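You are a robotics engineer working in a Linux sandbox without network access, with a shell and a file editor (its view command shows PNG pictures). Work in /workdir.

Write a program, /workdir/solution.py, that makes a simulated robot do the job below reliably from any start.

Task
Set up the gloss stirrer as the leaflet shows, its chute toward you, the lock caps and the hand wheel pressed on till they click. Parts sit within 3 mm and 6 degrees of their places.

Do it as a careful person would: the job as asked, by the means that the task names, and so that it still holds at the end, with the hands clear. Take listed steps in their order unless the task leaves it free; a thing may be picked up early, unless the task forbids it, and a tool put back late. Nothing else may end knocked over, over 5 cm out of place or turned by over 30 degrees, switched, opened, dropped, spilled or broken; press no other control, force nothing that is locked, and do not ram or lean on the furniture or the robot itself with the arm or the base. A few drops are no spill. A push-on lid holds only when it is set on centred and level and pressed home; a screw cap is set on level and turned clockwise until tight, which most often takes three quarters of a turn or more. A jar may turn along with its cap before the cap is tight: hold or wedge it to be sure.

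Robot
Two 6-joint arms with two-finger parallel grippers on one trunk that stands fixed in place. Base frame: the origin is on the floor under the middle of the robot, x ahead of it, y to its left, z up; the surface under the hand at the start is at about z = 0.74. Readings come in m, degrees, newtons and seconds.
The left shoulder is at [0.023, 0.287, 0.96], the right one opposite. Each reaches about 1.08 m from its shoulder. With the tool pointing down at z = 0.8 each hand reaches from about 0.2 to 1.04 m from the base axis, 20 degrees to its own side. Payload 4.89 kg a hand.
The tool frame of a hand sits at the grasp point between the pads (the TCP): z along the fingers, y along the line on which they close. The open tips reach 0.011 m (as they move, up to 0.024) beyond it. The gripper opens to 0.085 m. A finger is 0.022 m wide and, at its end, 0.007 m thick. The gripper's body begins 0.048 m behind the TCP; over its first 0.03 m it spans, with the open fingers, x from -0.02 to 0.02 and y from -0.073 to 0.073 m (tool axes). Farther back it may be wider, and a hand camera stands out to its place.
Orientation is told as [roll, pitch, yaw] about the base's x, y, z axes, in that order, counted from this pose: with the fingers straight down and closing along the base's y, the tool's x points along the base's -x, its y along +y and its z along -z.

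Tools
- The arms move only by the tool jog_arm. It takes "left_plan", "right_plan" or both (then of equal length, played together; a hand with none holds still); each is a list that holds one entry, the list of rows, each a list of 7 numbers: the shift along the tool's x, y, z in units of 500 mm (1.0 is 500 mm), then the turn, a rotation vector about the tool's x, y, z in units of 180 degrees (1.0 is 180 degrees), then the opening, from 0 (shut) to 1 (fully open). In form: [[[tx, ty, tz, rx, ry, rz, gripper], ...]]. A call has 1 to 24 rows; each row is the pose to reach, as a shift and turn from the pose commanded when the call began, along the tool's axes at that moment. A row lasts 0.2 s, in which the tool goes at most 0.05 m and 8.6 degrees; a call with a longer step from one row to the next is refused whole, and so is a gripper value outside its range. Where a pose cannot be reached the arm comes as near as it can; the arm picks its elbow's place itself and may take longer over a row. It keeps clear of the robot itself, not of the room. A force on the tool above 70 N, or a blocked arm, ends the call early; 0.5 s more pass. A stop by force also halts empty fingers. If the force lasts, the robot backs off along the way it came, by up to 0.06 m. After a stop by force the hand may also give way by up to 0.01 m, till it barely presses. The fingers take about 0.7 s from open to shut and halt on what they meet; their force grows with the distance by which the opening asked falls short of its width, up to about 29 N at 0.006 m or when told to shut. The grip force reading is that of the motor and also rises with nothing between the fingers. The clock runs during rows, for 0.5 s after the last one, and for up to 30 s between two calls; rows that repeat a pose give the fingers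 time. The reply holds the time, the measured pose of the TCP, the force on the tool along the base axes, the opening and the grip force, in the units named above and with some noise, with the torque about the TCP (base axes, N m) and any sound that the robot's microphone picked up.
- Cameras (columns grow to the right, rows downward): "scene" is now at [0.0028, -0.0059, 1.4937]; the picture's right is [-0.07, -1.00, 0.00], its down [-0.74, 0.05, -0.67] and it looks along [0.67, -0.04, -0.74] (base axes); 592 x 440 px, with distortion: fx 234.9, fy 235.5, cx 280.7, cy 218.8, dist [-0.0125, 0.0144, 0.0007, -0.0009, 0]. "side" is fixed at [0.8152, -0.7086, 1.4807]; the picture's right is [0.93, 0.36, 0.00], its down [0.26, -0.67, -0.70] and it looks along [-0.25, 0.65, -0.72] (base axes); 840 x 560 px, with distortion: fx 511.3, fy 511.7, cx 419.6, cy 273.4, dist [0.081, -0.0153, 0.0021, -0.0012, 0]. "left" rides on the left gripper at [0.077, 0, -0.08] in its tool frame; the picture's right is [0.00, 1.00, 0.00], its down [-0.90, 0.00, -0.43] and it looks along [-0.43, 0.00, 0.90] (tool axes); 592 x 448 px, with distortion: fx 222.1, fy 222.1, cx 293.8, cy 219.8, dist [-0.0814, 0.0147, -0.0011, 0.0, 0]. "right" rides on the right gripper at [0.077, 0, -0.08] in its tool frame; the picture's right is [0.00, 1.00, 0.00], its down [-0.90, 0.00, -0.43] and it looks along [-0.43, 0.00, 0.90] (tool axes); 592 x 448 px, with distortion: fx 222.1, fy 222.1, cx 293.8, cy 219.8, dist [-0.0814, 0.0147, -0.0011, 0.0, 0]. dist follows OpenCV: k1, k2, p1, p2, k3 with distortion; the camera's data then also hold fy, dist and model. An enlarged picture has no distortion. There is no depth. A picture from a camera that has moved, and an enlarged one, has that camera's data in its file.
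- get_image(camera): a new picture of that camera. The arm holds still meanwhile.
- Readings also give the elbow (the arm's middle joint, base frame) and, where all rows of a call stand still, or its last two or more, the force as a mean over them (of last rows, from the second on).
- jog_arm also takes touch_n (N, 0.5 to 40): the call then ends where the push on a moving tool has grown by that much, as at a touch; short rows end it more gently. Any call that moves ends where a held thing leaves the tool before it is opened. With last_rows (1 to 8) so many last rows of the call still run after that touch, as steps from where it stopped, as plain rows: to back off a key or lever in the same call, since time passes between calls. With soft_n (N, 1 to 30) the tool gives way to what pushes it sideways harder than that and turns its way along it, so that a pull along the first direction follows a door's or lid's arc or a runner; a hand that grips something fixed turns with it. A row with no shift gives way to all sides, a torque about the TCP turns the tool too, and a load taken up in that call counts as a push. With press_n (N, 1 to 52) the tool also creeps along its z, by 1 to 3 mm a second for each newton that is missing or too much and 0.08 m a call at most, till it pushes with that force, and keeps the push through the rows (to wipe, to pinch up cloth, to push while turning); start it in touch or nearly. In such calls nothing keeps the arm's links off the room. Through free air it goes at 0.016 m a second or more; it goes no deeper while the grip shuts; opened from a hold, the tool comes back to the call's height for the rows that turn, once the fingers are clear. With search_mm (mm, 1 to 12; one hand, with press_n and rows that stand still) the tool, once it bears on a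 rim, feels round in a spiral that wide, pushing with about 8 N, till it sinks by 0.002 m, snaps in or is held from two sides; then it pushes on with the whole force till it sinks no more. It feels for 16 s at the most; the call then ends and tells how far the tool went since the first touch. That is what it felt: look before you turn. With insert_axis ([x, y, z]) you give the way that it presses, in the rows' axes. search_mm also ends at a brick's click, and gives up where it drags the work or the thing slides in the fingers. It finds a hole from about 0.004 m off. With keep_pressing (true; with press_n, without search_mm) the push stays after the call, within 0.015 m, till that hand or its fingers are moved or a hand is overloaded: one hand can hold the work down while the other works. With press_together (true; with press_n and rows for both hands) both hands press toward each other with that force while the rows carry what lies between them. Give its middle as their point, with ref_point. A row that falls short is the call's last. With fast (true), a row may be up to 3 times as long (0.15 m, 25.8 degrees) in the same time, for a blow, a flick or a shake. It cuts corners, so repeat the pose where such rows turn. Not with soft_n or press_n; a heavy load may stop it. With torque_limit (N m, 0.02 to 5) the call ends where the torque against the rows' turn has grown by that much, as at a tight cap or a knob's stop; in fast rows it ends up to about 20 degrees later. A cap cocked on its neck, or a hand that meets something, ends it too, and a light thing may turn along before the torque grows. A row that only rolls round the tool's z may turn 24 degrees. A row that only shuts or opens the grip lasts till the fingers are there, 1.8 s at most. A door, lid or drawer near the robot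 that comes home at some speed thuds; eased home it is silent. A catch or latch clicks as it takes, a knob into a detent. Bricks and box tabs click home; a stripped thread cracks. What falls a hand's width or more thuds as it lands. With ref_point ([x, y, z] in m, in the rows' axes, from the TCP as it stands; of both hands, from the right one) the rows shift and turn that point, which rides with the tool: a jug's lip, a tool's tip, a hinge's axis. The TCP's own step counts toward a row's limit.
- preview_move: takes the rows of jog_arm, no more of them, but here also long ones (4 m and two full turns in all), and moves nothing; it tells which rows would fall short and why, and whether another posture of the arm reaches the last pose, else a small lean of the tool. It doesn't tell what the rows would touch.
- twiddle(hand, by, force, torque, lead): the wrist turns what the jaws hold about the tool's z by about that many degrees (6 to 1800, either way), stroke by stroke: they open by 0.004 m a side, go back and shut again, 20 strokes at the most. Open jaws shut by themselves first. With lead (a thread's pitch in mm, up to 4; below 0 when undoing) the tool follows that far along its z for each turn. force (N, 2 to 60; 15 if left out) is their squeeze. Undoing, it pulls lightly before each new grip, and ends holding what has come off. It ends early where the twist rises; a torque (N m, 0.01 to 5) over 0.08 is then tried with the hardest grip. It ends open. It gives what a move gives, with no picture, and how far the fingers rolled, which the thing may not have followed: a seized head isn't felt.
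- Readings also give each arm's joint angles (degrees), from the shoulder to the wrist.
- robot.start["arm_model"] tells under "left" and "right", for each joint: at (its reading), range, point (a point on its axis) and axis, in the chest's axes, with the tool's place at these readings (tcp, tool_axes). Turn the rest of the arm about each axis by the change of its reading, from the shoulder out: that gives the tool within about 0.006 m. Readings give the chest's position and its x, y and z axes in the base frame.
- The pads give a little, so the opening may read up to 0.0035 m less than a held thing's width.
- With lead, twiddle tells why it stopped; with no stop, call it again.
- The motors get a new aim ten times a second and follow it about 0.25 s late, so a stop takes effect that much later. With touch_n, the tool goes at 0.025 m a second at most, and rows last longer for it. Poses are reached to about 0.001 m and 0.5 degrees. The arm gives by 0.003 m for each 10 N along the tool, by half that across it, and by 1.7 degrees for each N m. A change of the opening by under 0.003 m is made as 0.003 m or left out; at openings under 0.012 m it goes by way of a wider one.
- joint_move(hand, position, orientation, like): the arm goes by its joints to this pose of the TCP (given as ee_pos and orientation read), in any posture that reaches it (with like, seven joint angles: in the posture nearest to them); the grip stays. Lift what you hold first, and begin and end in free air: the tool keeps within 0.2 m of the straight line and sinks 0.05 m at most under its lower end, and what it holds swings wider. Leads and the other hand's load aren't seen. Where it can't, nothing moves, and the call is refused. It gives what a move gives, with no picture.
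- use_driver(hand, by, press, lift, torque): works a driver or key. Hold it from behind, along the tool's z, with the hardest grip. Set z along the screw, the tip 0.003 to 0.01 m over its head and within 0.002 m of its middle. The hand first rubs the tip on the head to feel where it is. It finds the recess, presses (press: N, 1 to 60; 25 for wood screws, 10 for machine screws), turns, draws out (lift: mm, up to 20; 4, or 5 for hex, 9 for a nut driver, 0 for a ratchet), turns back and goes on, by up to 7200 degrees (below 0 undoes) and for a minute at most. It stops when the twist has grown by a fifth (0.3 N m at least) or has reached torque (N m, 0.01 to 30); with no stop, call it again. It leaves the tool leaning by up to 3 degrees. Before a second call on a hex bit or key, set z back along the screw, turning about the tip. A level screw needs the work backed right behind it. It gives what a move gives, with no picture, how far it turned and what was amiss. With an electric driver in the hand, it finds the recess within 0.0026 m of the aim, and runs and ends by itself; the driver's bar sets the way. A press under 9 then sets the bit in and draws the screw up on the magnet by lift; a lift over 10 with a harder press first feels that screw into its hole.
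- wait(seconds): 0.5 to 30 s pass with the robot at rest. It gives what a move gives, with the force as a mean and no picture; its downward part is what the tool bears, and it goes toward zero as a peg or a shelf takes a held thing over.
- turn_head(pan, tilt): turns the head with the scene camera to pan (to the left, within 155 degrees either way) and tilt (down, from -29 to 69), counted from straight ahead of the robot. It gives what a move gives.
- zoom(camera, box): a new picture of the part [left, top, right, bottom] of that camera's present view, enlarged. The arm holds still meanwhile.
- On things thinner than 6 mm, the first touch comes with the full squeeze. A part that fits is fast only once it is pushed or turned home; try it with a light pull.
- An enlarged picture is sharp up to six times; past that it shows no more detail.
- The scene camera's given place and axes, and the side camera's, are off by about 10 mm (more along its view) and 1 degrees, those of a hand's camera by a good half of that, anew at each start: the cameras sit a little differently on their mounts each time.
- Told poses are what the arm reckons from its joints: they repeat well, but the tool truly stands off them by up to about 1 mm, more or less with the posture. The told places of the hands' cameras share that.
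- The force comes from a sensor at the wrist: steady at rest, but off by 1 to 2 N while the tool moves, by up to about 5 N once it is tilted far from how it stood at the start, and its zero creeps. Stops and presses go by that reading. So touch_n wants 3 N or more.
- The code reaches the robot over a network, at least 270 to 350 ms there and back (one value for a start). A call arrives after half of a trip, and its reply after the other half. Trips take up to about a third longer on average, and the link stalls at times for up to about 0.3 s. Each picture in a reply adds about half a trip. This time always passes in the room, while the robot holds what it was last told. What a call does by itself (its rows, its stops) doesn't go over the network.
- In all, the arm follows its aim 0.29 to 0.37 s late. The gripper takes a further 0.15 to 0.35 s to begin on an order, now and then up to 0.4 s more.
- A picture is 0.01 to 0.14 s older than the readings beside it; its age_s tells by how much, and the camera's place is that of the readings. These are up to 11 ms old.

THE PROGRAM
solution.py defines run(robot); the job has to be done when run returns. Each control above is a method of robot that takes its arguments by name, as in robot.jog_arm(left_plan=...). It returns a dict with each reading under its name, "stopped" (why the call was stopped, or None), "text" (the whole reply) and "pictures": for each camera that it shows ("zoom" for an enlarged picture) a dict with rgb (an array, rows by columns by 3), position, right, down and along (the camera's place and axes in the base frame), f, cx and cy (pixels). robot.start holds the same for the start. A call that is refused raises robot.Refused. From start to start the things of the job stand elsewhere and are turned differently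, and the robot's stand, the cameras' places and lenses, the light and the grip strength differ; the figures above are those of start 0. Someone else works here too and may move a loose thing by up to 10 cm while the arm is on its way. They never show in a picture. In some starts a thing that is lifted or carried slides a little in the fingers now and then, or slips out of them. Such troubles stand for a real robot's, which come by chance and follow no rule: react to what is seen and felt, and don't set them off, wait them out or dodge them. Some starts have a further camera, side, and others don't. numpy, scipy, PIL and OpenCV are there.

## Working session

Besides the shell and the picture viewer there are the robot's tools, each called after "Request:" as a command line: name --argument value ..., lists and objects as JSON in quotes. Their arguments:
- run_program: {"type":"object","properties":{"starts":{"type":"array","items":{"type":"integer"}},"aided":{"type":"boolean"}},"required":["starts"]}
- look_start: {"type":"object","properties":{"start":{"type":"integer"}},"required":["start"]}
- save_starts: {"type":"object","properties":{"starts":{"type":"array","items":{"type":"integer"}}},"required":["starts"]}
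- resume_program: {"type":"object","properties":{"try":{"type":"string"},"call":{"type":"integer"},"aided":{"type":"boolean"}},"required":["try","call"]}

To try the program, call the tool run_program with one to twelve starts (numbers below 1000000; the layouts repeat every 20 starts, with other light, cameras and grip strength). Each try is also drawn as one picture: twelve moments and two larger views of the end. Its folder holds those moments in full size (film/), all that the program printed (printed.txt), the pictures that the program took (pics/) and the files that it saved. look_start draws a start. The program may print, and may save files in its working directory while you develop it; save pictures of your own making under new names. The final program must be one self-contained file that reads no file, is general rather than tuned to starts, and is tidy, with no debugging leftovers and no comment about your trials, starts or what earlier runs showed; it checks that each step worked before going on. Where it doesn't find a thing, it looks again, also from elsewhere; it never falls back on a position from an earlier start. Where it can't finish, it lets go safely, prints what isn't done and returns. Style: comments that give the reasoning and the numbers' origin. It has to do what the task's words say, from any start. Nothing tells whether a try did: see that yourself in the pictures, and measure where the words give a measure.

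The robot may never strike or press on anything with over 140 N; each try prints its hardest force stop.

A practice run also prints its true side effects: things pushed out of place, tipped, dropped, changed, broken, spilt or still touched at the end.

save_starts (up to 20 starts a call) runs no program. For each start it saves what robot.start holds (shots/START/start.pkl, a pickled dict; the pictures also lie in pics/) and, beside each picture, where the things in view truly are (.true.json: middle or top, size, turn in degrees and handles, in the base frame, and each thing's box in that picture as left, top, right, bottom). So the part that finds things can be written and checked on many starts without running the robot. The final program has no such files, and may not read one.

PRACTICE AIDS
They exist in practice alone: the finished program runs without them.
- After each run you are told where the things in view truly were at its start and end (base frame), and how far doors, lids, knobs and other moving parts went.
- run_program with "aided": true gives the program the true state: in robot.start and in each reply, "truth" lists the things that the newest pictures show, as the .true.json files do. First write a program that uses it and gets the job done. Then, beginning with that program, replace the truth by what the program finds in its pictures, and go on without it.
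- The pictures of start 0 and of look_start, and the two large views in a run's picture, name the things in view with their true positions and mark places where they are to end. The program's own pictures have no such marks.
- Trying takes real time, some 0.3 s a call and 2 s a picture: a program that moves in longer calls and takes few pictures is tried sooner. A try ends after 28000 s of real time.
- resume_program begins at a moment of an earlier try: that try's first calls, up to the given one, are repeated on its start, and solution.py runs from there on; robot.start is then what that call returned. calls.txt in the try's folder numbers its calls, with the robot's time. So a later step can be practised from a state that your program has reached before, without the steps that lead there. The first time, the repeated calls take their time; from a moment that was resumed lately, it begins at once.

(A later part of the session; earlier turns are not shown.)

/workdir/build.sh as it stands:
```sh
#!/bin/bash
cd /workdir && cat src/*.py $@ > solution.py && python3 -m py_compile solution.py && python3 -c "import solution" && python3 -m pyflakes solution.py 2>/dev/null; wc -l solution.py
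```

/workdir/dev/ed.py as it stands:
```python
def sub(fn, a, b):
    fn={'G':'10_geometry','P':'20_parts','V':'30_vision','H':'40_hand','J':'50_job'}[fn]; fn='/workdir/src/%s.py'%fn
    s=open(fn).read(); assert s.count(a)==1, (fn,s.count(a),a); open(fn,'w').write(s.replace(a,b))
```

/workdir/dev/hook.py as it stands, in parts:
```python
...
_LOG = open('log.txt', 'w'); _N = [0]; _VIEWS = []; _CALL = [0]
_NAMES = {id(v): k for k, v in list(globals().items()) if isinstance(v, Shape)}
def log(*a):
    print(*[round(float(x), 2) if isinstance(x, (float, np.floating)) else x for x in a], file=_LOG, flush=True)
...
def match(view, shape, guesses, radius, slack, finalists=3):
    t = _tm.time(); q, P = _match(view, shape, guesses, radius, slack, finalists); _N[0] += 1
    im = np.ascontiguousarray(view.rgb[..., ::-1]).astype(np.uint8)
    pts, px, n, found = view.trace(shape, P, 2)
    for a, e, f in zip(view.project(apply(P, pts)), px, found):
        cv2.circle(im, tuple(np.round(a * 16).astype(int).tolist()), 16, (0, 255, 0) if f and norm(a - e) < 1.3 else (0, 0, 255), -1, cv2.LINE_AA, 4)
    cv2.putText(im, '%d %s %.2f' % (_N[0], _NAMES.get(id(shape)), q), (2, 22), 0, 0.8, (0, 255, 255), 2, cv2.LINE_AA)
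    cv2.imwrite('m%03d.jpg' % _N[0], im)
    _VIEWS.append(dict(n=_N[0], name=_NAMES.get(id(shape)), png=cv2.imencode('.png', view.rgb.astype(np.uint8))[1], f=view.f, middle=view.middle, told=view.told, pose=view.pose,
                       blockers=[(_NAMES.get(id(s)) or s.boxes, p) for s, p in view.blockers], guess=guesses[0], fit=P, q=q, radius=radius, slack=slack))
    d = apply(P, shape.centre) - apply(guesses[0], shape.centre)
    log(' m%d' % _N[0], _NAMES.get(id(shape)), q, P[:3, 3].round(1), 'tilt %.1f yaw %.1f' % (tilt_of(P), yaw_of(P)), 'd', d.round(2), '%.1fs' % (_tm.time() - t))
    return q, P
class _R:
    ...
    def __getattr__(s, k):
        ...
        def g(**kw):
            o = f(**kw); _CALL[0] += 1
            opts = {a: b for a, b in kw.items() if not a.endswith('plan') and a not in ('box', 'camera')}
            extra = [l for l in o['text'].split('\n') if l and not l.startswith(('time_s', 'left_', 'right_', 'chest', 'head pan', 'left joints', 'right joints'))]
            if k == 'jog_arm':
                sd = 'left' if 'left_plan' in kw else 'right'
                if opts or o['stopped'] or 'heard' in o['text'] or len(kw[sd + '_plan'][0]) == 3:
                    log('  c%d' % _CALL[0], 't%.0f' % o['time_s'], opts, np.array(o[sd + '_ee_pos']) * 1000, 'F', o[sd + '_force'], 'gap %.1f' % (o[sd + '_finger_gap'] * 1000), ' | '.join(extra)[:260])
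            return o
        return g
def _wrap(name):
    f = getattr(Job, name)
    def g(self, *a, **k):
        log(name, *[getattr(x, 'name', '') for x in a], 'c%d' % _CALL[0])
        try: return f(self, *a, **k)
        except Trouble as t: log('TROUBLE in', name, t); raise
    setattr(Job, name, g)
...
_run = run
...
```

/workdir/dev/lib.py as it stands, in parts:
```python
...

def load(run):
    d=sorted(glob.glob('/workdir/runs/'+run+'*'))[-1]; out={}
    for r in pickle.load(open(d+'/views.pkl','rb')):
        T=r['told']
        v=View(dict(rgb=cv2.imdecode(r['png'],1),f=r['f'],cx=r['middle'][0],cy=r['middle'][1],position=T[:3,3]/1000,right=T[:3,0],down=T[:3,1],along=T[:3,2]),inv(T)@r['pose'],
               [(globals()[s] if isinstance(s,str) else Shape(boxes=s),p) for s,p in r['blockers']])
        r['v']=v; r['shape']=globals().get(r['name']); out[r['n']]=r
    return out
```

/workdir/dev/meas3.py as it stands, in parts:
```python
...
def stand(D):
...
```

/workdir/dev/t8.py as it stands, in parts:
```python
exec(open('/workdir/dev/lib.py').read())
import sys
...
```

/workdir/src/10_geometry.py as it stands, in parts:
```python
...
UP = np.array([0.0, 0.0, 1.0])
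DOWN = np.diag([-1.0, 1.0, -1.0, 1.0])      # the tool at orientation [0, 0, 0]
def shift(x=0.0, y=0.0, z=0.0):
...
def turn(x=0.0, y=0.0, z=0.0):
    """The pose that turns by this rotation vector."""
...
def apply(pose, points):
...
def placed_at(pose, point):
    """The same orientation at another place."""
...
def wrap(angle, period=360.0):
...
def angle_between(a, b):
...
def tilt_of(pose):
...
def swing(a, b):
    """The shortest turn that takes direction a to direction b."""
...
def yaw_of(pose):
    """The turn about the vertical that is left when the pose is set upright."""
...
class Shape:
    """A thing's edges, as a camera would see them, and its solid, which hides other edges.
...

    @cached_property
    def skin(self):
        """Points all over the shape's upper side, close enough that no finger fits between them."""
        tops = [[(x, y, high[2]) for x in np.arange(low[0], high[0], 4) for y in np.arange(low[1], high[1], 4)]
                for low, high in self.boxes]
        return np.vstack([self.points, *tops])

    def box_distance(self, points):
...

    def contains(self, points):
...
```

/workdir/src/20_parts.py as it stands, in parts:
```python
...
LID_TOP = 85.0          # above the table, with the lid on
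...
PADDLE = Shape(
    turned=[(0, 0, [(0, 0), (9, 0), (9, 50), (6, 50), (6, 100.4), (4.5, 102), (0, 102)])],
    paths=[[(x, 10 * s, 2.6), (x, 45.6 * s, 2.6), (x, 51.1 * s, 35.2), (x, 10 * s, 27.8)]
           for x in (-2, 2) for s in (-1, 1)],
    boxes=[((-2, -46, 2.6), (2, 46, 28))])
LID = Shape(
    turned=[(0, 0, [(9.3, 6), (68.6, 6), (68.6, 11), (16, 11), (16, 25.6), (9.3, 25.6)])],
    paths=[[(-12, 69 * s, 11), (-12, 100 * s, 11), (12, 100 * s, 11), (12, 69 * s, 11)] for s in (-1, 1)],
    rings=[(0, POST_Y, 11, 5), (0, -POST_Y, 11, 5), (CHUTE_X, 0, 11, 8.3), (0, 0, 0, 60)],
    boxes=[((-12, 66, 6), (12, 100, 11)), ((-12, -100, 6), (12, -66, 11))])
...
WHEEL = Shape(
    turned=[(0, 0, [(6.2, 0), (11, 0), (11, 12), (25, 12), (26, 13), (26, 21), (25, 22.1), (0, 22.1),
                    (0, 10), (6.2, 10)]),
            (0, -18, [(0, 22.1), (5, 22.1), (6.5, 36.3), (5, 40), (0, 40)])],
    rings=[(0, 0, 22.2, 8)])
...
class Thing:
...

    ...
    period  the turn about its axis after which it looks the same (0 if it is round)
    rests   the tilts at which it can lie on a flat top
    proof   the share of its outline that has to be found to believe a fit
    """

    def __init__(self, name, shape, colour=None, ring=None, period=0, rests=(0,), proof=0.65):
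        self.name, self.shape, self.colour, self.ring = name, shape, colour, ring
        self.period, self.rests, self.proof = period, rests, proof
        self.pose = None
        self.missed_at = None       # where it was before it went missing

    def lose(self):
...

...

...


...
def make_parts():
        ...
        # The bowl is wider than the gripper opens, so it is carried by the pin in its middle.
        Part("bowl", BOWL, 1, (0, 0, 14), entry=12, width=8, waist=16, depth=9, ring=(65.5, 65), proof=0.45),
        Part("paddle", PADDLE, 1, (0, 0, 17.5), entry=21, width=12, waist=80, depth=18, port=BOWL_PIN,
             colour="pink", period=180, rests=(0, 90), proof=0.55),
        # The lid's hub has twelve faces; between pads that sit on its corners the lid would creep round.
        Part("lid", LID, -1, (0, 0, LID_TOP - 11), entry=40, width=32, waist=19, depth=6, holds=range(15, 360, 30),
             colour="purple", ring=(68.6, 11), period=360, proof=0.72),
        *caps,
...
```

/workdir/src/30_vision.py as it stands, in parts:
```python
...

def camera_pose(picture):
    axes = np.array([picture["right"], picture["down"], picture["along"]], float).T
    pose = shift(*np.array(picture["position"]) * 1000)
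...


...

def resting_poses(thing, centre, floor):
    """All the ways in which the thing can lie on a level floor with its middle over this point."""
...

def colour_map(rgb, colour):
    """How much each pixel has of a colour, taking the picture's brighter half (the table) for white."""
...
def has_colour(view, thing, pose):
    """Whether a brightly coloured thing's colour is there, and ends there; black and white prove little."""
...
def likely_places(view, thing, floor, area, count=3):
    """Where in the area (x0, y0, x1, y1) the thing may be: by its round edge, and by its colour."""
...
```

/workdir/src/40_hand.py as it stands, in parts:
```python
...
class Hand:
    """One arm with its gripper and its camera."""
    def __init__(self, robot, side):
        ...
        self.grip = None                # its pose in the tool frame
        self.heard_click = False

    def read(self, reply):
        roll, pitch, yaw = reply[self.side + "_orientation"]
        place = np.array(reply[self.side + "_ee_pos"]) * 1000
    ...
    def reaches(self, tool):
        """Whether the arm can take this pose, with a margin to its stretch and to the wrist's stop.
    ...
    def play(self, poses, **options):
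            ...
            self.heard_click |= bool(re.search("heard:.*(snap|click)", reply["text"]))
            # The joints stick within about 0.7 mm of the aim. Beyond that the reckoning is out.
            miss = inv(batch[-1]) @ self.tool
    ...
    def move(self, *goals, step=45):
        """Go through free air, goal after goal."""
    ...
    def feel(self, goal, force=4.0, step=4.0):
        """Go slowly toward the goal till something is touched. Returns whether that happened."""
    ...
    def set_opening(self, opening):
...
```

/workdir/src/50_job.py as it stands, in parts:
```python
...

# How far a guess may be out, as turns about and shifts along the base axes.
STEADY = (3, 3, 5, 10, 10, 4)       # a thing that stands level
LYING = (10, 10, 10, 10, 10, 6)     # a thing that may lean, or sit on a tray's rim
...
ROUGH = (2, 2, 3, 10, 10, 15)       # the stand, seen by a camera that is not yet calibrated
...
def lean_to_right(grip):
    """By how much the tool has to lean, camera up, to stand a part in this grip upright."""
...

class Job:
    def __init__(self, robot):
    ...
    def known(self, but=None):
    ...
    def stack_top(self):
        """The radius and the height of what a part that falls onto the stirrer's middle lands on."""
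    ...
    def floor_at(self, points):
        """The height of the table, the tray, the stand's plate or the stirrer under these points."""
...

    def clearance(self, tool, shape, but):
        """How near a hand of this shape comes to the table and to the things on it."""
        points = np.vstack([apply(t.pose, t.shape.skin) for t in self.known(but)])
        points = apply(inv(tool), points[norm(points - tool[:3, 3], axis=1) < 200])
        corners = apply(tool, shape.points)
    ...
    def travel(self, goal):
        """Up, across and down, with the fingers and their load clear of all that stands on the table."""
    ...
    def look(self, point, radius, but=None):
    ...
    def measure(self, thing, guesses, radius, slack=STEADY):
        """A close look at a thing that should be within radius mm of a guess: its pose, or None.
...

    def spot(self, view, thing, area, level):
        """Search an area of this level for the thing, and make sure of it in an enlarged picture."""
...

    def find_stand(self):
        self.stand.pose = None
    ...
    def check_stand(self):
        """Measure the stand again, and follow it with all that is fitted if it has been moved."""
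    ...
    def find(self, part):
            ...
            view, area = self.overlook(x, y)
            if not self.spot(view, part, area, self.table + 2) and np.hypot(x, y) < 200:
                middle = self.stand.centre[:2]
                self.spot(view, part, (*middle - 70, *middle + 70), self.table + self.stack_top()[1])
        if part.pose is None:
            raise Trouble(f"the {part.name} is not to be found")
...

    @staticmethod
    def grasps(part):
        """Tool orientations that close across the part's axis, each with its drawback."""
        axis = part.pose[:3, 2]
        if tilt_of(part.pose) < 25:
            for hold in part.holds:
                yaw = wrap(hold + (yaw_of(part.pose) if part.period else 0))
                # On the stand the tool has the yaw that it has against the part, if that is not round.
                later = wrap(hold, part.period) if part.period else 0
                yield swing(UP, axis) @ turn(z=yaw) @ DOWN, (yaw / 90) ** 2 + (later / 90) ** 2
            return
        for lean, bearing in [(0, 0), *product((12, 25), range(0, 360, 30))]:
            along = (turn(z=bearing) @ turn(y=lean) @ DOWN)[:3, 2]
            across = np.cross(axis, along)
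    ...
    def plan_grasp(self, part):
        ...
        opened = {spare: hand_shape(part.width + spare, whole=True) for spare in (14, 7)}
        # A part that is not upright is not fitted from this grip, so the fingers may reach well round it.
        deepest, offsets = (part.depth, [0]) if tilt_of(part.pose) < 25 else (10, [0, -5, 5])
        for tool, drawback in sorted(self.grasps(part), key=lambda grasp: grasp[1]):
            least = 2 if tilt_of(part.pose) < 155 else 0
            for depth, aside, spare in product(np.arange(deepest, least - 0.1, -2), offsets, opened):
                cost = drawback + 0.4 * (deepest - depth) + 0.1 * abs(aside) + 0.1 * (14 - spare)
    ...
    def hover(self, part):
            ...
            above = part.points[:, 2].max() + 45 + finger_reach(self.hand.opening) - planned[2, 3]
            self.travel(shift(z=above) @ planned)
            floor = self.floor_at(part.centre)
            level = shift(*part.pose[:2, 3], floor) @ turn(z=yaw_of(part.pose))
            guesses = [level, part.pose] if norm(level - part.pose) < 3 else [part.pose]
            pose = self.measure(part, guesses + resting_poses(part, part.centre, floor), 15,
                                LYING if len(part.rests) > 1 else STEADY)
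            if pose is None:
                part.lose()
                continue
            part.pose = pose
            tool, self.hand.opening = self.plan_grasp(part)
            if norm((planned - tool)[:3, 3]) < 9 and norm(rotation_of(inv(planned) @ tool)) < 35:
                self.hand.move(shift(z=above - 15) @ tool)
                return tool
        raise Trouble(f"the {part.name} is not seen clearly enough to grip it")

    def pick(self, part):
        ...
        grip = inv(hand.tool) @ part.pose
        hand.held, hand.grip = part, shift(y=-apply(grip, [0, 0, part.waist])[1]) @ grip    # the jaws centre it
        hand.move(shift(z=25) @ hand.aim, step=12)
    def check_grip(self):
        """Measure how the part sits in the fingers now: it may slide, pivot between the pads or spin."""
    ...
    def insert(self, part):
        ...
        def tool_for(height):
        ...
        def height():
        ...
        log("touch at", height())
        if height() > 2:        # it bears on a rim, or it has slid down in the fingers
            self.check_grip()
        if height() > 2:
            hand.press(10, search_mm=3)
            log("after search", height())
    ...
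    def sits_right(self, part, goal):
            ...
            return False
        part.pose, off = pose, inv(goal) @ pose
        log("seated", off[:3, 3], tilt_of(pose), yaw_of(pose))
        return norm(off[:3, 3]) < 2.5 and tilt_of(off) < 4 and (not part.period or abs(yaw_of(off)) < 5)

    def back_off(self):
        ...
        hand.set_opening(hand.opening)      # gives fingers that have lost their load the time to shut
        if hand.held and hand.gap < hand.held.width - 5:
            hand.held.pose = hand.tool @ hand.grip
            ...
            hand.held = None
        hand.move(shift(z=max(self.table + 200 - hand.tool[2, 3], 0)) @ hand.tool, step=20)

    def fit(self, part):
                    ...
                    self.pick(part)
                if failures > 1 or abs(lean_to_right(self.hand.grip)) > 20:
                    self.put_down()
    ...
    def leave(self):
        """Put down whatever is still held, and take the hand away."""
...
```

```bash
cd /workdir && python3 - <<'EOF'
exec(open('/workdir/dev/ed.py').read())
def between(fn,a,b):
    s=open('/workdir/src/%s.py'%{'G':'10_geometry','P':'20_parts','V':'30_vision','H':'40_hand','J':'50_job'}[fn]).read()
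    i=s.index(a); return s[i:s.index(b,i)]
# ---- hand
sub('H','''        self.heard_click = False

''','''        self.heard_click = False
        self.slipped = False            # the robot told that the held part left the tool

''')
sub('H','''            # The joints stick''','''            self.slipped |= "left the tool" in (reply["stopped"] or "")
            # The joints stick''')
# ---- parts
sub('P','''    rests   the tilts at which it can lie on a flat top
''','''    rests   the tilts at which it can lie on a flat top
    topples the greatest tilt at which it is looked for after a fall
''')
sub('P','''rests=(0,), proof=0.65):''','''rests=(0,), topples=180, proof=0.65):''')
sub('P','''        self.period, self.rests, self.proof = period, rests, proof
''','''        self.period, self.rests, self.topples, self.proof = period, rests, topples, proof
''')
sub('P','ring=(65.5, 65), proof=0.45)','ring=(65.5, 65), topples=45,\n             proof=0.45)')
sub('P','rests=(0, 90), proof=0.55)','rests=(0, 90), topples=110, proof=0.55)')
sub('P','period=360, proof=0.72)','period=360, topples=45, proof=0.72)')
sub('G','''    @cached_property
    def skin(self):''','''    @cached_property
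    def core(self):
        """The round body in the middle, which looks the same however the shape is spun."""
        return self if self.round else Shape(turned=[(0, 0, self.turned[0][1])])

    @cached_property
    def skin(self):''')
# ---- vision
sub('V',between('V','def resting_poses(','def colour_map('),'''def resting_poses(thing, centre, floor, tilts=None):
    """All the ways in which the thing can lie on a level floor with its middle over this point."""
    poses = []
    for tilt in thing.rests if tilts is None else tilts:
        span = 360 if tilt % 180 else thing.period
        share = np.sin(np.radians(tilt)) if tilt % 180 else 1
        for yaw in np.arange(0, max(span, 1), thing.step / share):
            pose = turn(z=yaw) @ turn(y=tilt)
            middle, lowest = apply(pose, thing.shape.centre), apply(pose, thing.shape.points)[:, 2].min()
            poses.append(shift(centre[0] - middle[0], centre[1] - middle[1], floor - lowest) @ pose)
    return poses


def match_fallen(view, thing, centre, floor, radius):
    """The best fit of a thing that may lean any way: first its round core, then its spin."""
    tilts = np.linspace(0, thing.topples, int(thing.topples / max(thing.step, 6)) + 1)
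    share, pose = match(view, thing.shape.core, resting_poses(thing, centre, floor, tilts), radius, FALLEN, 8)
    if not thing.period:
        return share, pose
    spins = [pose @ turn(z=spin) for spin in np.arange(0, thing.period, thing.step)]
    return match(view, thing.shape, spins, 4, LYING)


''')
sub('P','''        self.pose = None
        self.missed_at''','''        self.step = np.clip(np.degrees(4 / shape.size), 2, 20)      # the turn that moves its far points by 4 mm
        self.pose = None
        self.missed_at''')
slacks=between('J','# How far a guess may be out','LEANS')
sub('J',slacks,'')
slacks=slacks.replace('HELD =','FALLEN = (15, 15, 15, 10, 10, 12)    # a thing that may lie on top of another\nHELD =')
sub('V','def camera_pose(picture):',slacks+'\ndef camera_pose(picture):')
# ---- job
sub('J',between('J','    def spot(self','    def find_stand('),'''    def collides(self, thing, pose):
        """Whether the thing would take up the room of another: then it is that other one that was seen."""
        inner = apply(pose, thing.shape.centre + 0.8 * (thing.shape.points - thing.shape.centre))
        return any(other.shape.contains(apply(inv(other.pose), inner)).mean() > 0.25 for other in self.known(thing))

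    def spot(self, view, thing, area, level, fallen=False):
        """Search an area of this level for the thing, and make sure of it in an enlarged picture."""
        slack = ROUGH if thing is self.stand else LYING if len(thing.rests) > 1 else STEADY

        def recognise(picture, centre, radius, *guesses):
            floor = level if level > self.table + 50 else min(self.floor_at(centre), self.table + 18)
            fits = [match(picture, thing.shape, [*guesses, *resting_poses(thing, centre, floor)], radius, slack, 6)]
            if fallen and fits[0][0] < 0.8:
                fits.append(match_fallen(picture, thing, centre, floor, radius))
            fits = [fit for fit in fits if has_colour(picture, thing, fit[1]) and not self.collides(thing, fit[1])]
            return max(fits, key=lambda fit: fit[0], default=(0, None))

        for place in likely_places(view, thing, level, area):
            share, pose = recognise(view, np.array([*place, level]), 25 if fallen else 15)
            if share > thing.proof - 0.15:
                centre = apply(pose, thing.shape.centre)
                share, pose = recognise(self.look(centre, thing.shape.size + 15, thing), centre, 8, pose)
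                if share > thing.proof:
                    thing.pose = pose
                    return True
        return False

''')
sub('J','''            if not self.spot(view, part, area, self.table + 2) and np.hypot(x, y) < 200:
                middle = self.stand.centre[:2]
                self.spot(view, part, (*middle - 70, *middle + 70), self.table + self.stack_top()[1])
''','''            if not self.spot(view, part, area, self.table + 2, fallen=True) and np.hypot(x, y) < 200:
                middle = self.stand.centre[:2]
                self.spot(view, part, (*middle - 100, *middle + 100), self.table + LID_TOP, fallen=True)
''')
sub('J',between('J','    @staticmethod\n    def grasps(part):','        for lean, bearing in'),'''    @staticmethod
    def grasps(part):
        """Tool orientations that close across the part's axis, each with its drawback."""
        axis, tilt = part.pose[:3, 2], tilt_of(part.pose)
        if tilt < 45:
            for hold in part.holds:
                yaw = wrap(hold + (yaw_of(part.pose) if part.period else 0))
                # On the stand the tool has the yaw that it has against the part, if that is not round.
                later = wrap(hold, part.period) if part.period else 0
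                yield swing(UP, axis) @ turn(z=yaw) @ DOWN, (yaw / 90) ** 2 + (later / 90) ** 2
        if tilt < 25:
            return
''')
sub('J','''        # A part that is not upright is not fitted from this grip, so the fingers may reach well round it.
        deepest, offsets = (part.depth, [0]) if tilt_of(part.pose) < 25 else (10, [0, -5, 5])
''','')
sub('J','''            least = 2 if tilt_of(part.pose) < 155 else 0
''','''            # A part that is gripped askew is not fitted from this grip, so the fingers may reach well round it.
            deepest, offsets = (10, [0, -5, 5]) if askew(inv(tool) @ part.pose) else (part.depth, [0])
            least = 2 if tilt_of(part.pose) < 155 else 0
''')
sub('J','''class Job:''','''def askew(grip):
    return angle_between(grip[:3, 2], -UP) > 20


class Job:''')
sub('J','abs(lean_to_right(self.hand.grip)) > 20:','askew(self.hand.grip):')
sub('J','''    def clearance(self, tool, shape, but):
        """How near a hand of this shape comes to the table and to the things on it."""
        points = np.vstack([apply(t.pose, t.shape.skin) for t in self.known(but)])
''','''    def clearance(self, tool, shape, part):
        """How near a hand of this shape comes to the table, the other things and the part's outer reaches."""
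        outer = part.shape.skin[norm(part.shape.skin[:, :2], axis=1) > part.width / 2 + 8]
        points = np.vstack([apply(part.pose, outer), *(apply(t.pose, t.shape.skin) for t in self.known(part))])
''')
sub('J','''            self.travel(shift(z=above) @ planned)
''','''            self.travel(planned @ shift(z=-above))
''')
sub('J','''            pose = self.measure(part, guesses + resting_poses(part, part.centre, floor), 15,
                                LYING if len(part.rests) > 1 else STEADY)
''','''            pose = self.measure(part, guesses + resting_poses(part, part.centre, floor), 15, LYING)
''')
sub('J','self.hand.move(shift(z=above - 15) @ tool)','self.hand.move(tool @ shift(z=15 - above))')
sub('J','''        hand.held, hand.grip = part, shift(y''','''        hand.slipped = False
        hand.held, hand.grip = part, shift(y''')
sub('J','''        if height() > 2:        # it bears on a rim, or it has slid down in the fingers
            self.check_grip()
        if height() > 2:
''','''        if height() > 2:        # it rubs on a chamfer, bears on a rim, or has slid down in the fingers
            self.check_grip()
        if height() > 2:
            hand.feel(tool_for(-3), force=10, step=1.5)
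            log("firm push", height())
        if height() > 2:
''')
sub('J','''        part.pose, off = pose, inv(goal) @ pose
        log("seated", off[:3, 3], tilt_of(pose), yaw_of(pose))
''','''        part.pose = pose
        if norm((pose - goal)[:2, 3]) > 2:      # the stand may have given way
            self.check_stand()
            goal = placed_at(goal, (self.stand.pose @ part.seat)[:3, 3])
        off = inv(goal) @ pose
        log("seated", off[:3, 3], tilt_of(pose), yaw_of(pose))
''')
sub('J',between('J','        if hand.held and hand.gap < hand.held.width - 5:','        hand.move(shift(z=max(self.table + 200'),'''        if hand.held and (hand.slipped or hand.gap < hand.held.width - 5):
            part, hand.held = hand.held, None
            part.pose = hand.tool @ hand.grip
            part.lose()
            if hand.gap > 2:        # they have caught it again somewhere: let it bear on something first
                hand.feel(placed_at(hand.aim, [*hand.aim[:2, 3], self.table + 30]))
                hand.set_opening(part.width + 10)
''')
EOF
cat > dev/drops.py <<'EOF'


# ======== development only: emulate a slip of each part, once, somewhere on its way
_rng = np.random.default_rng(int(_os.getcwd().split('start')[-1].split('/')[0]) if 'start' in _os.getcwd() else 0)
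_DROP = {}
_play = Hand.play
def _dplay(self, poses, **options):
    part = self.held
    if part is not None and not options and (DROP_ONLY is None or part.name.split()[-1] in DROP_ONLY):
        left = _DROP.setdefault(part.name, _rng.uniform(*DROP_RANGE))
        prev = self.aim
        for i, p in enumerate(poses):
            left -= norm((p - prev)[:3, 3]); prev = p
            if left < 0 and _DROP[part.name] < 1e6:
                _DROP[part.name] = 1e9
                if i: _play(self, poses[:i])
                self.opening = self.gap + 7
                _play(self, poses[i:i + 2] + poses[i:i + 2][-1:] * 2)
                self.opening = 0
                log('DROP', part.name, (self.tool @ self.grip)[:3, 3].round())
                self.slipped = True
                return 'emulated: the held thing left the tool'
        _DROP[part.name] = left
    return _play(self, poses, **options)
Hand.play = _dplay
_fit = Job.fit
def _dfit(self, part):
    try: _fit(self, part); log('FITTED', part.name)
    except Trouble as t:
        log('FAILED', part.name, t); self.leave()
Job.fit = _dfit
print = print_
DROP_ONLY, DROP_RANGE = None, (10, 560)
EOF
python3 - <<'EOF'
s=open('/workdir/dev/hook.py').read()
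s=s.replace("""            return o
        return g
def _wrap""","""            if k == 'zoom' and 'truth' in o:
                for t in o['truth']:
                    key = t['name'], tuple(np.round(np.array(t.get('centre', [0, 0, 0])) * 250))
                    if key not in _SEEN and _STATE.get('lost') and _STATE['lost'].split()[-1] in t['name'] and 'tray' not in t['name']:
                        _SEEN.add(key); log('TRUTH', t['name'], np.array(t['centre']) * 1000, 'tilt', t.get('tilt'))
            return o
        return g
_SEEN = set(); _STATE = {}
def _wrap""").replace("""        try: return f(self, *a, **k)
""","""        if name == 'find': _STATE['lost'] = a[0].name
        if name == 'insert': _STATE['lost'] = None
        try: return f(self, *a, **k)
""").replace("""_NAMES = {id(v): k for k, v in list(globals().items()) if isinstance(v, Shape)}""","""_NAMES = {id(v): k for k, v in list(globals().items()) if isinstance(v, Shape)}
_NAMES.update({id(v.core): v_ + '_core' for v_, v in (('LID', LID), ('PADDLE', PADDLE), ('WHEEL', WHEEL))})""")
s=s.replace("png=cv2.imencode('.png', view.rgb.astype(np.uint8))[1]","png=view.__dict__.setdefault('_png', cv2.imencode('.png', view.rgb.astype(np.uint8))[1])")
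open('/workdir/dev/hook.py','w').write(s)
s=open('/workdir/dev/lib.py').read()
s=s.replace("def load(run):","LID_core,PADDLE_core,WHEEL_core=LID.core,PADDLE.core,WHEEL.core\ndef load(run):")
open('/workdir/dev/lib.py','w').write(s)
EOF
./build.sh dev/hook.py dev/drops.py; df -h /workdir | tail -1; du -sh runs
```

```text
1412 solution.py
/dev/vda        252G  2.8G   79G   4% /
1.3G	runs
```

Request:
run_program --starts '[20,30,32,33]' --aided true

```text
start 20: the program crashed; ended at 7 s after 3 calls; force stops 0; side effects: none; picture: runs/014_start20/film.png
truly, at the start (base frame, m): stirrer bowl middle [0.774, 0.276, 0.777], turned -88.0 degrees; stirring paddle middle [0.641, 0.231, 0.795], turned -88.0 degrees; stirrer lid middle [0.755, -0.309, 0.757], turned -92.0 degrees; shaft bushing middle [0.627, -0.326, 0.754], turned -92.0 degrees; glitter chute middle [0.601, 0.313, 0.759], turned 93.0 degrees; lock cap middle [0.602, -0.39, 0.754], turned -92.0 degrees; lock cap middle [0.654, -0.391, 0.754], turned -92.0 degrees; hand wheel middle [0.511, -0.21, 0.76], turned 57.0 degrees; stirrer lid tray middle [0.703, -0.308, 0.746], turned -92.0 degrees; stirrer stand middle [0.688, -0.04, 0.789], turned -90.0 degrees; bowl tray middle [0.724, 0.274, 0.751], turned -88.0 degrees
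truly, at the end (base frame, m): stirrer bowl middle [0.774, 0.276, 0.777], turned -88.0 degrees; stirring paddle middle [0.641, 0.231, 0.795], turned -88.0 degrees; stirrer lid middle [0.755, -0.309, 0.757], turned -92.0 degrees; shaft bushing middle [0.627, -0.326, 0.754], turned -92.0 degrees; glitter chute middle [0.601, 0.313, 0.759], turned 93.0 degrees; lock cap middle [0.602, -0.39, 0.754], turned -92.0 degrees; lock cap middle [0.654, -0.391, 0.754], turned -92.0 degrees; hand wheel middle [0.511, -0.21, 0.76], turned 57.0 degrees; stirrer stand middle [0.688, -0.04, 0.789], turned -90.0 degrees; stirrer leaflet middle [0.988, -0.04, 0.873], turned -90.0 degrees; bowl tray middle [0.724, 0.274, 0.751], turned -88.0 degrees; stirrer lid tray middle [0.703, -0.308, 0.746], turned -92.0 degrees
Traceback (most recent call last):
  File "solution.py", line 1378, in run
    try: _run(_R(robot))
         ~~~~^^^^^^^^^^^
  File "solution.py", line 1308, in run
    job.work()
    ~~~~~~~~^^
  File "solution.py", line 1283, in work
    self.calibrate()
    ~~~~~~~~~~~~~~^^
  File "solution.py", line 934, in calibrate
    self.find_stand()
    ~~~~~~~~~~~~~~~^^
  File "solution.py", line 923, in find_stand
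    if self.spot(self.look(middle, 260), self.stand, (x - 220, y - 260, x + 220, y + 260), self.table):
       ~~~~~~~~~^^^^^^^^^^^^^^^^^^^^^^^^^^^^^^^^^^^^^^^^^^^^^^^^^^^^^^^^^^^^^^^^^^^^^^^^^^^^^^^^^^^^^^
  File "solution.py", line 909, in spot
    share, pose = recognise(view, np.array([*place, level]), 25 if fallen else 15)
                  ~~~~~~~~~^^^^^^^^^^^^^^^^^^^^^^^^^^^^^^^^^^^^^^^^^^^^^^^^^^^^^^^
  File "solution.py", line 902, in recognise
    fits = [match(picture, thing.shape, [*guesses, *resting_poses(thing, centre, floor)], radius, slack, 6)]
            ~~~~~^^^^^^^^^^^^^^^^^^^^^^^^^^^^^^^^^^^^^^^^^^^^^^^^^^^^^^^^^^^^^^^^^^^^^^^^^^^^^^^^^^^^^^^^^^
  File "solution.py", line 1338, in match
    log(' m%d' % _N[0], _NAMES.get(id(shape)), q, P[:3, 3].round(1), 'tilt %.1f yaw %.1f' % (tilt_of(P), yaw_of(P)), 'd', d.round(2), '%.1fs' % (_tm.time() - t))
    ~~~^^^^^^^^^^^^^^^^^^^^^^^^^^^^^^^^^^^^^^^^^^^^^^^^^^^^^^^^^^^^^^^^^^^^^^^^^^^^^^^^^^^^^^^^^^^^^^^^^^^^^^^^^^^^^^^^^^^^^^^^^^^^^^^^^^^^^^^^^^^^^^^^^^^^^^^^^^
  File "solution.py", line 1323, in log
    print(*[round(float(x), 2) if isinstance(x, (float, np.floating)) else x for x in a], file=_LOG, flush=True)
    ~~~~~^^^^^^^^^^^^^^^^^^^^^^^^^^^^^^^^^^^^^^^^^^^^^^^^^^^^^^^^^^^^^^^^^^^^^^^^^^^^^^^^^^^^^^^^^^^^^^^^^^^^^^^
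TypeError: print_() got an unexpected keyword argument 'file'

start 30: the program crashed; ended at 9 s after 3 calls; force stops 0; side effects: none; picture: runs/014_start30/film.png
truly, at the start (base frame, m): stirrer bowl middle [0.647, 0.391, 0.777], turned -83.0 degrees; stirring paddle middle [0.518, 0.334, 0.795], turned -83.0 degrees; stirrer lid middle [0.666, -0.205, 0.757], turned -96.0 degrees; shaft bushing middle [0.538, -0.211, 0.754], turned -96.0 degrees; glitter chute middle [0.521, 0.515, 0.755], turned -33.0 degrees; lock cap middle [0.508, -0.273, 0.754], turned -96.0 degrees; lock cap middle [0.56, -0.279, 0.754], turned -96.0 degrees; hand wheel middle [0.503, -0.126, 0.764], turned -113.0 degrees; stirrer lid tray middle [0.615, -0.199, 0.746], turned -96.0 degrees; bowl tray middle [0.597, 0.385, 0.751], turned -83.0 degrees; stirrer stand middle [0.588, 0.11, 0.789], turned -90.0 degrees; dishtowel middle [0.624, 0.726, 0.759], its own corners [[0.597, 0.811, 0.743], [0.518, 0.653, 0.743], [0.712, 0.635, 0.743], [0.66, 0.862, 0.743]], 31% lying open
truly, at the end (base frame, m): stirrer bowl middle [0.647, 0.391, 0.777], turned -83.0 degrees; stirring paddle middle [0.518, 0.334, 0.795], turned -83.0 degrees; stirrer lid middle [0.666, -0.205, 0.757], turned -96.0 degrees; shaft bushing middle [0.538, -0.211, 0.754], turned -96.0 degrees; glitter chute middle [0.521, 0.515, 0.755], turned -33.0 degrees; lock cap middle [0.508, -0.273, 0.754], turned -96.0 degrees; lock cap middle [0.56, -0.279, 0.754], turned -96.0 degrees; hand wheel middle [0.503, -0.126, 0.764], turned -113.0 degrees; stirrer stand middle [0.588, 0.11, 0.789], turned -90.0 degrees; stirrer leaflet middle [0.883, 0.122, 0.873], turned -91.0 degrees; stirrer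 lid tray middle [0.615, -0.199, 0.746], turned -96.0 degrees
Traceback (most recent call last):
  File "solution.py", line 1378, in run
    try: _run(_R(robot))
         ~~~~^^^^^^^^^^^
  File "solution.py", line 1308, in run
    job.work()
    ~~~~~~~~^^
  File "solution.py", line 1283, in work
    self.calibrate()
    ~~~~~~~~~~~~~~^^
  File "solution.py", line 934, in calibrate
    self.find_stand()
    ~~~~~~~~~~~~~~~^^
  File "solution.py", line 923, in find_stand
    if self.spot(self.look(middle, 260), self.stand, (x - 220, y - 260, x + 220, y + 260), self.table):
       ~~~~~~~~~^^^^^^^^^^^^^^^^^^^^^^^^^^^^^^^^^^^^^^^^^^^^^^^^^^^^^^^^^^^^^^^^^^^^^^^^^^^^^^^^^^^^^^
  File "solution.py", line 909, in spot
    share, pose = recognise(view, np.array([*place, level]), 25 if fallen else 15)
                  ~~~~~~~~~^^^^^^^^^^^^^^^^^^^^^^^^^^^^^^^^^^^^^^^^^^^^^^^^^^^^^^^
  File "solution.py", line 902, in recognise
    fits = [match(picture, thing.shape, [*guesses, *resting_poses(thing, centre, floor)], radius, slack, 6)]
            ~~~~~^^^^^^^^^^^^^^^^^^^^^^^^^^^^^^^^^^^^^^^^^^^^^^^^^^^^^^^^^^^^^^^^^^^^^^^^^^^^^^^^^^^^^^^^^^
  File "solution.py", line 1338, in match
    log(' m%d' % _N[0], _NAMES.get(id(shape)), q, P[:3, 3].round(1), 'tilt %.1f yaw %.1f' % (tilt_of(P), yaw_of(P)), 'd', d.round(2), '%.1fs' % (_tm.time() - t))
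    ~~~^^^^^^^^^^^^^^^^^^^^^^^^^^^^^^^^^^^^^^^^^^^^^^^^^^^^^^^^^^^^^^^^^^^^^^^^^^^^^^^^^^^^^^^^^^^^^^^^^^^^^^^^^^^^^^^^^^^^^^^^^^^^^^^^^^^^^^^^^^^^^^^^^^^^^^^^^^
  File "solution.py", line 1323, in log
    print(*[round(float(x), 2) if isinstance(x, (float, np.floating)) else x for x in a], file=_LOG, flush=True)
    ~~~~~^^^^^^^^^^^^^^^^^^^^^^^^^^^^^^^^^^^^^^^^^^^^^^^^^^^^^^^^^^^^^^^^^^^^^^^^^^^^^^^^^^^^^^^^^^^^^^^^^^^^^^^
TypeError: print_() got an unexpected keyword argument 'file'

start 32: the program crashed; ended at 7 s after 3 calls; force stops 0; side effects: none; picture: runs/014_start32/film.png
truly, at the start (base frame, m): stirrer bowl middle [0.751, 0.229, 0.777], turned -95.0 degrees; stirring paddle middle [0.613, 0.2, 0.795], turned -95.0 degrees; stirrer lid middle [0.76, -0.31, 0.757], turned -90.0 degrees; shaft bushing middle [0.633, -0.33, 0.754], turned -90.0 degrees; glitter chute middle [0.59, 0.337, 0.759], turned 135.0 degrees; lock cap middle [0.61, -0.395, 0.754], turned -90.0 degrees; lock cap middle [0.662, -0.395, 0.754], turned -90.0 degrees; hand wheel middle [0.519, -0.151, 0.76], turned 157.0 degrees; bowl tray middle [0.701, 0.233, 0.751], turned -95.0 degrees; stirrer lid tray middle [0.708, -0.31, 0.746], turned -90.0 degrees; stirrer stand middle [0.688, -0.04, 0.789], turned -90.0 degrees
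truly, at the end (base frame, m): stirrer bowl middle [0.751, 0.229, 0.777], turned -95.0 degrees; stirring paddle middle [0.613, 0.2, 0.795], turned -95.0 degrees; stirrer lid middle [0.76, -0.31, 0.757], turned -90.0 degrees; shaft bushing middle [0.633, -0.33, 0.754], turned -90.0 degrees; glitter chute middle [0.59, 0.337, 0.759], turned 135.0 degrees; lock cap middle [0.61, -0.395, 0.754], turned -90.0 degrees; lock cap middle [0.662, -0.395, 0.754], turned -90.0 degrees; hand wheel middle [0.519, -0.151, 0.76], turned 157.0 degrees; stirrer stand middle [0.688, -0.04, 0.789], turned -90.0 degrees; bowl tray middle [0.701, 0.233, 0.751], turned -95.0 degrees; stirrer leaflet middle [0.992, -0.024, 0.873], turned -90.0 degrees; stirrer lid tray middle [0.708, -0.31, 0.746], turned -90.0 degrees
Traceback (most recent call last):
  File "solution.py", line 1378, in run
    try: _run(_R(robot))
         ~~~~^^^^^^^^^^^
  File "solution.py", line 1308, in run
    job.work()
    ~~~~~~~~^^
  File "solution.py", line 1283, in work
    self.calibrate()
    ~~~~~~~~~~~~~~^^
  File "solution.py", line 934, in calibrate
    self.find_stand()
    ~~~~~~~~~~~~~~~^^
  File "solution.py", line 923, in find_stand
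    if self.spot(self.look(middle, 260), self.stand, (x - 220, y - 260, x + 220, y + 260), self.table):
       ~~~~~~~~~^^^^^^^^^^^^^^^^^^^^^^^^^^^^^^^^^^^^^^^^^^^^^^^^^^^^^^^^^^^^^^^^^^^^^^^^^^^^^^^^^^^^^^
  File "solution.py", line 909, in spot
    share, pose = recognise(view, np.array([*place, level]), 25 if fallen else 15)
                  ~~~~~~~~~^^^^^^^^^^^^^^^^^^^^^^^^^^^^^^^^^^^^^^^^^^^^^^^^^^^^^^^
  File "solution.py", line 902, in recognise
    fits = [match(picture, thing.shape, [*guesses, *resting_poses(thing, centre, floor)], radius, slack, 6)]
            ~~~~~^^^^^^^^^^^^^^^^^^^^^^^^^^^^^^^^^^^^^^^^^^^^^^^^^^^^^^^^^^^^^^^^^^^^^^^^^^^^^^^^^^^^^^^^^^
  File "solution.py", line 1338, in match
    log(' m%d' % _N[0], _NAMES.get(id(shape)), q, P[:3, 3].round(1), 'tilt %.1f yaw %.1f' % (tilt_of(P), yaw_of(P)), 'd', d.round(2), '%.1fs' % (_tm.time() - t))
    ~~~^^^^^^^^^^^^^^^^^^^^^^^^^^^^^^^^^^^^^^^^^^^^^^^^^^^^^^^^^^^^^^^^^^^^^^^^^^^^^^^^^^^^^^^^^^^^^^^^^^^^^^^^^^^^^^^^^^^^^^^^^^^^^^^^^^^^^^^^^^^^^^^^^^^^^^^^^^
  File "solution.py", line 1323, in log
    print(*[round(float(x), 2) if isinstance(x, (float, np.floating)) else x for x in a], file=_LOG, flush=True)
    ~~~~~^^^^^^^^^^^^^^^^^^^^^^^^^^^^^^^^^^^^^^^^^^^^^^^^^^^^^^^^^^^^^^^^^^^^^^^^^^^^^^^^^^^^^^^^^^^^^^^^^^^^^^^
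TypeError: print_() got an unexpected keyword argument 'file'

start 33: the program crashed; ended at 7 s after 3 calls; force stops 0; side effects: none; picture: runs/014_start33/film.png
truly, at the start (base frame, m): stirrer bowl middle [0.652, 0.263, 0.777], turned -78.0 degrees; stirring paddle middle [0.529, 0.195, 0.795], turned -78.0 degrees; stirrer lid middle [0.664, -0.33, 0.757], turned -91.0 degrees; shaft bushing middle [0.537, -0.349, 0.754], turned -91.0 degrees; glitter chute middle [0.488, 0.373, 0.755], turned 147.0 degrees; lock cap middle [0.513, -0.414, 0.754], turned -91.0 degrees; lock cap middle [0.565, -0.414, 0.754], turned -91.0 degrees; hand wheel middle [0.391, -0.215, 0.76], turned -14.0 degrees; bowl tray middle [0.603, 0.252, 0.751], turned -78.0 degrees; stirrer lid tray middle [0.612, -0.33, 0.746], turned -91.0 degrees; stirrer stand middle [0.588, -0.04, 0.789], turned -90.0 degrees; dishtowel middle [0.624, 0.576, 0.759], its own corners [[0.597, 0.661, 0.743], [0.518, 0.503, 0.743], [0.712, 0.485, 0.743], [0.66, 0.712, 0.743]], 31% lying open; stirrer leaflet middle [0.89, 0.029, 0.873], turned -93.0 degrees
truly, at the end (base frame, m): stirrer bowl middle [0.652, 0.263, 0.777], turned -78.0 degrees; stirring paddle middle [0.529, 0.195, 0.795], turned -78.0 degrees; stirrer lid middle [0.664, -0.33, 0.757], turned -91.0 degrees; shaft bushing middle [0.537, -0.349, 0.754], turned -91.0 degrees; glitter chute middle [0.488, 0.373, 0.755], turned 147.0 degrees; lock cap middle [0.513, -0.414, 0.754], turned -91.0 degrees; lock cap middle [0.565, -0.414, 0.754], turned -91.0 degrees; hand wheel middle [0.391, -0.215, 0.76], turned -14.0 degrees; stirrer stand middle [0.588, -0.04, 0.789], turned -90.0 degrees; stirrer leaflet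 middle [0.89, 0.029, 0.873], turned -93.0 degrees; stirrer lid tray middle [0.612, -0.33, 0.746], turned -91.0 degrees; bowl tray middle [0.603, 0.252, 0.751], turned -78.0 degrees
Traceback (most recent call last):
  File "solution.py", line 1378, in run
    try: _run(_R(robot))
         ~~~~^^^^^^^^^^^
  File "solution.py", line 1308, in run
    job.work()
    ~~~~~~~~^^
  File "solution.py", line 1283, in work
    self.calibrate()
    ~~~~~~~~~~~~~~^^
  File "solution.py", line 934, in calibrate
    self.find_stand()
    ~~~~~~~~~~~~~~~^^
  File "solution.py", line 923, in find_stand
    if self.spot(self.look(middle, 260), self.stand, (x - 220, y - 260, x + 220, y + 260), self.table):
       ~~~~~~~~~^^^^^^^^^^^^^^^^^^^^^^^^^^^^^^^^^^^^^^^^^^^^^^^^^^^^^^^^^^^^^^^^^^^^^^^^^^^^^^^^^^^^^^
  File "solution.py", line 909, in spot
    share, pose = recognise(view, np.array([*place, level]), 25 if fallen else 15)
                  ~~~~~~~~~^^^^^^^^^^^^^^^^^^^^^^^^^^^^^^^^^^^^^^^^^^^^^^^^^^^^^^^
  File "solution.py", line 902, in recognise
    fits = [match(picture, thing.shape, [*guesses, *resting_poses(thing, centre, floor)], radius, slack, 6)]
            ~~~~~^^^^^^^^^^^^^^^^^^^^^^^^^^^^^^^^^^^^^^^^^^^^^^^^^^^^^^^^^^^^^^^^^^^^^^^^^^^^^^^^^^^^^^^^^^
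  File "solution.py", line 1338, in match
    log(' m%d' % _N[0], _NAMES.get(id(shape)), q, P[:3, 3].round(1), 'tilt %.1f yaw %.1f' % (tilt_of(P), yaw_of(P)), 'd', d.round(2), '%.1fs' % (_tm.time() - t))
    ~~~^^^^^^^^^^^^^^^^^^^^^^^^^^^^^^^^^^^^^^^^^^^^^^^^^^^^^^^^^^^^^^^^^^^^^^^^^^^^^^^^^^^^^^^^^^^^^^^^^^^^^^^^^^^^^^^^^^^^^^^^^^^^^^^^^^^^^^^^^^^^^^^^^^^^^^^^^^
  File "solution.py", line 1323, in log
    print(*[round(float(x), 2) if isinstance(x, (float, np.floating)) else x for x in a], file=_LOG, flush=True)
    ~~~~~^^^^^^^^^^^^^^^^^^^^^^^^^^^^^^^^^^^^^^^^^^^^^^^^^^^^^^^^^^^^^^^^^^^^^^^^^^^^^^^^^^^^^^^^^^^^^^^^^^^^^^^
TypeError: print_() got an unexpected keyword argument 'file'
```

```bash
cd /workdir && python3 - <<'EOF'
s=open('dev/hook.py').read()
s=s.replace("""    print(*[round(float(x), 2) if isinstance(x, (float, np.floating)) else x for x in a], file=_LOG, flush=True)""","""    _LOG.write(' '.join(str(round(float(x), 2) if isinstance(x, (float, np.floating)) else x) for x in a) + '\\n'); _LOG.flush()""")
s=s.replace("""    try: _run(_R(robot))
""","""    _STATE['rng'] = np.random.default_rng(int(robot.start['pictures']['left']['rgb'].sum()))
    try: _run(_R(robot))
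    except Exception as e:
        import traceback, builtins; log(traceback.format_exc()); builtins.print('CRASH', repr(e)[:200])
""")
open('dev/hook.py','w').write(s)
s=open('dev/drops.py').read()
s=s.replace("_rng = np.random.default_rng(int(_os.getcwd().split('start')[-1].split('/')[0]) if 'start' in _os.getcwd() else 0)\n","").replace("_rng.uniform","_STATE['rng'].uniform")
open('dev/drops.py','w').write(s)
EOF
./build.sh dev/hook.py dev/drops.py; rm -rf runs/014_*
```

```text
1414 solution.py
```

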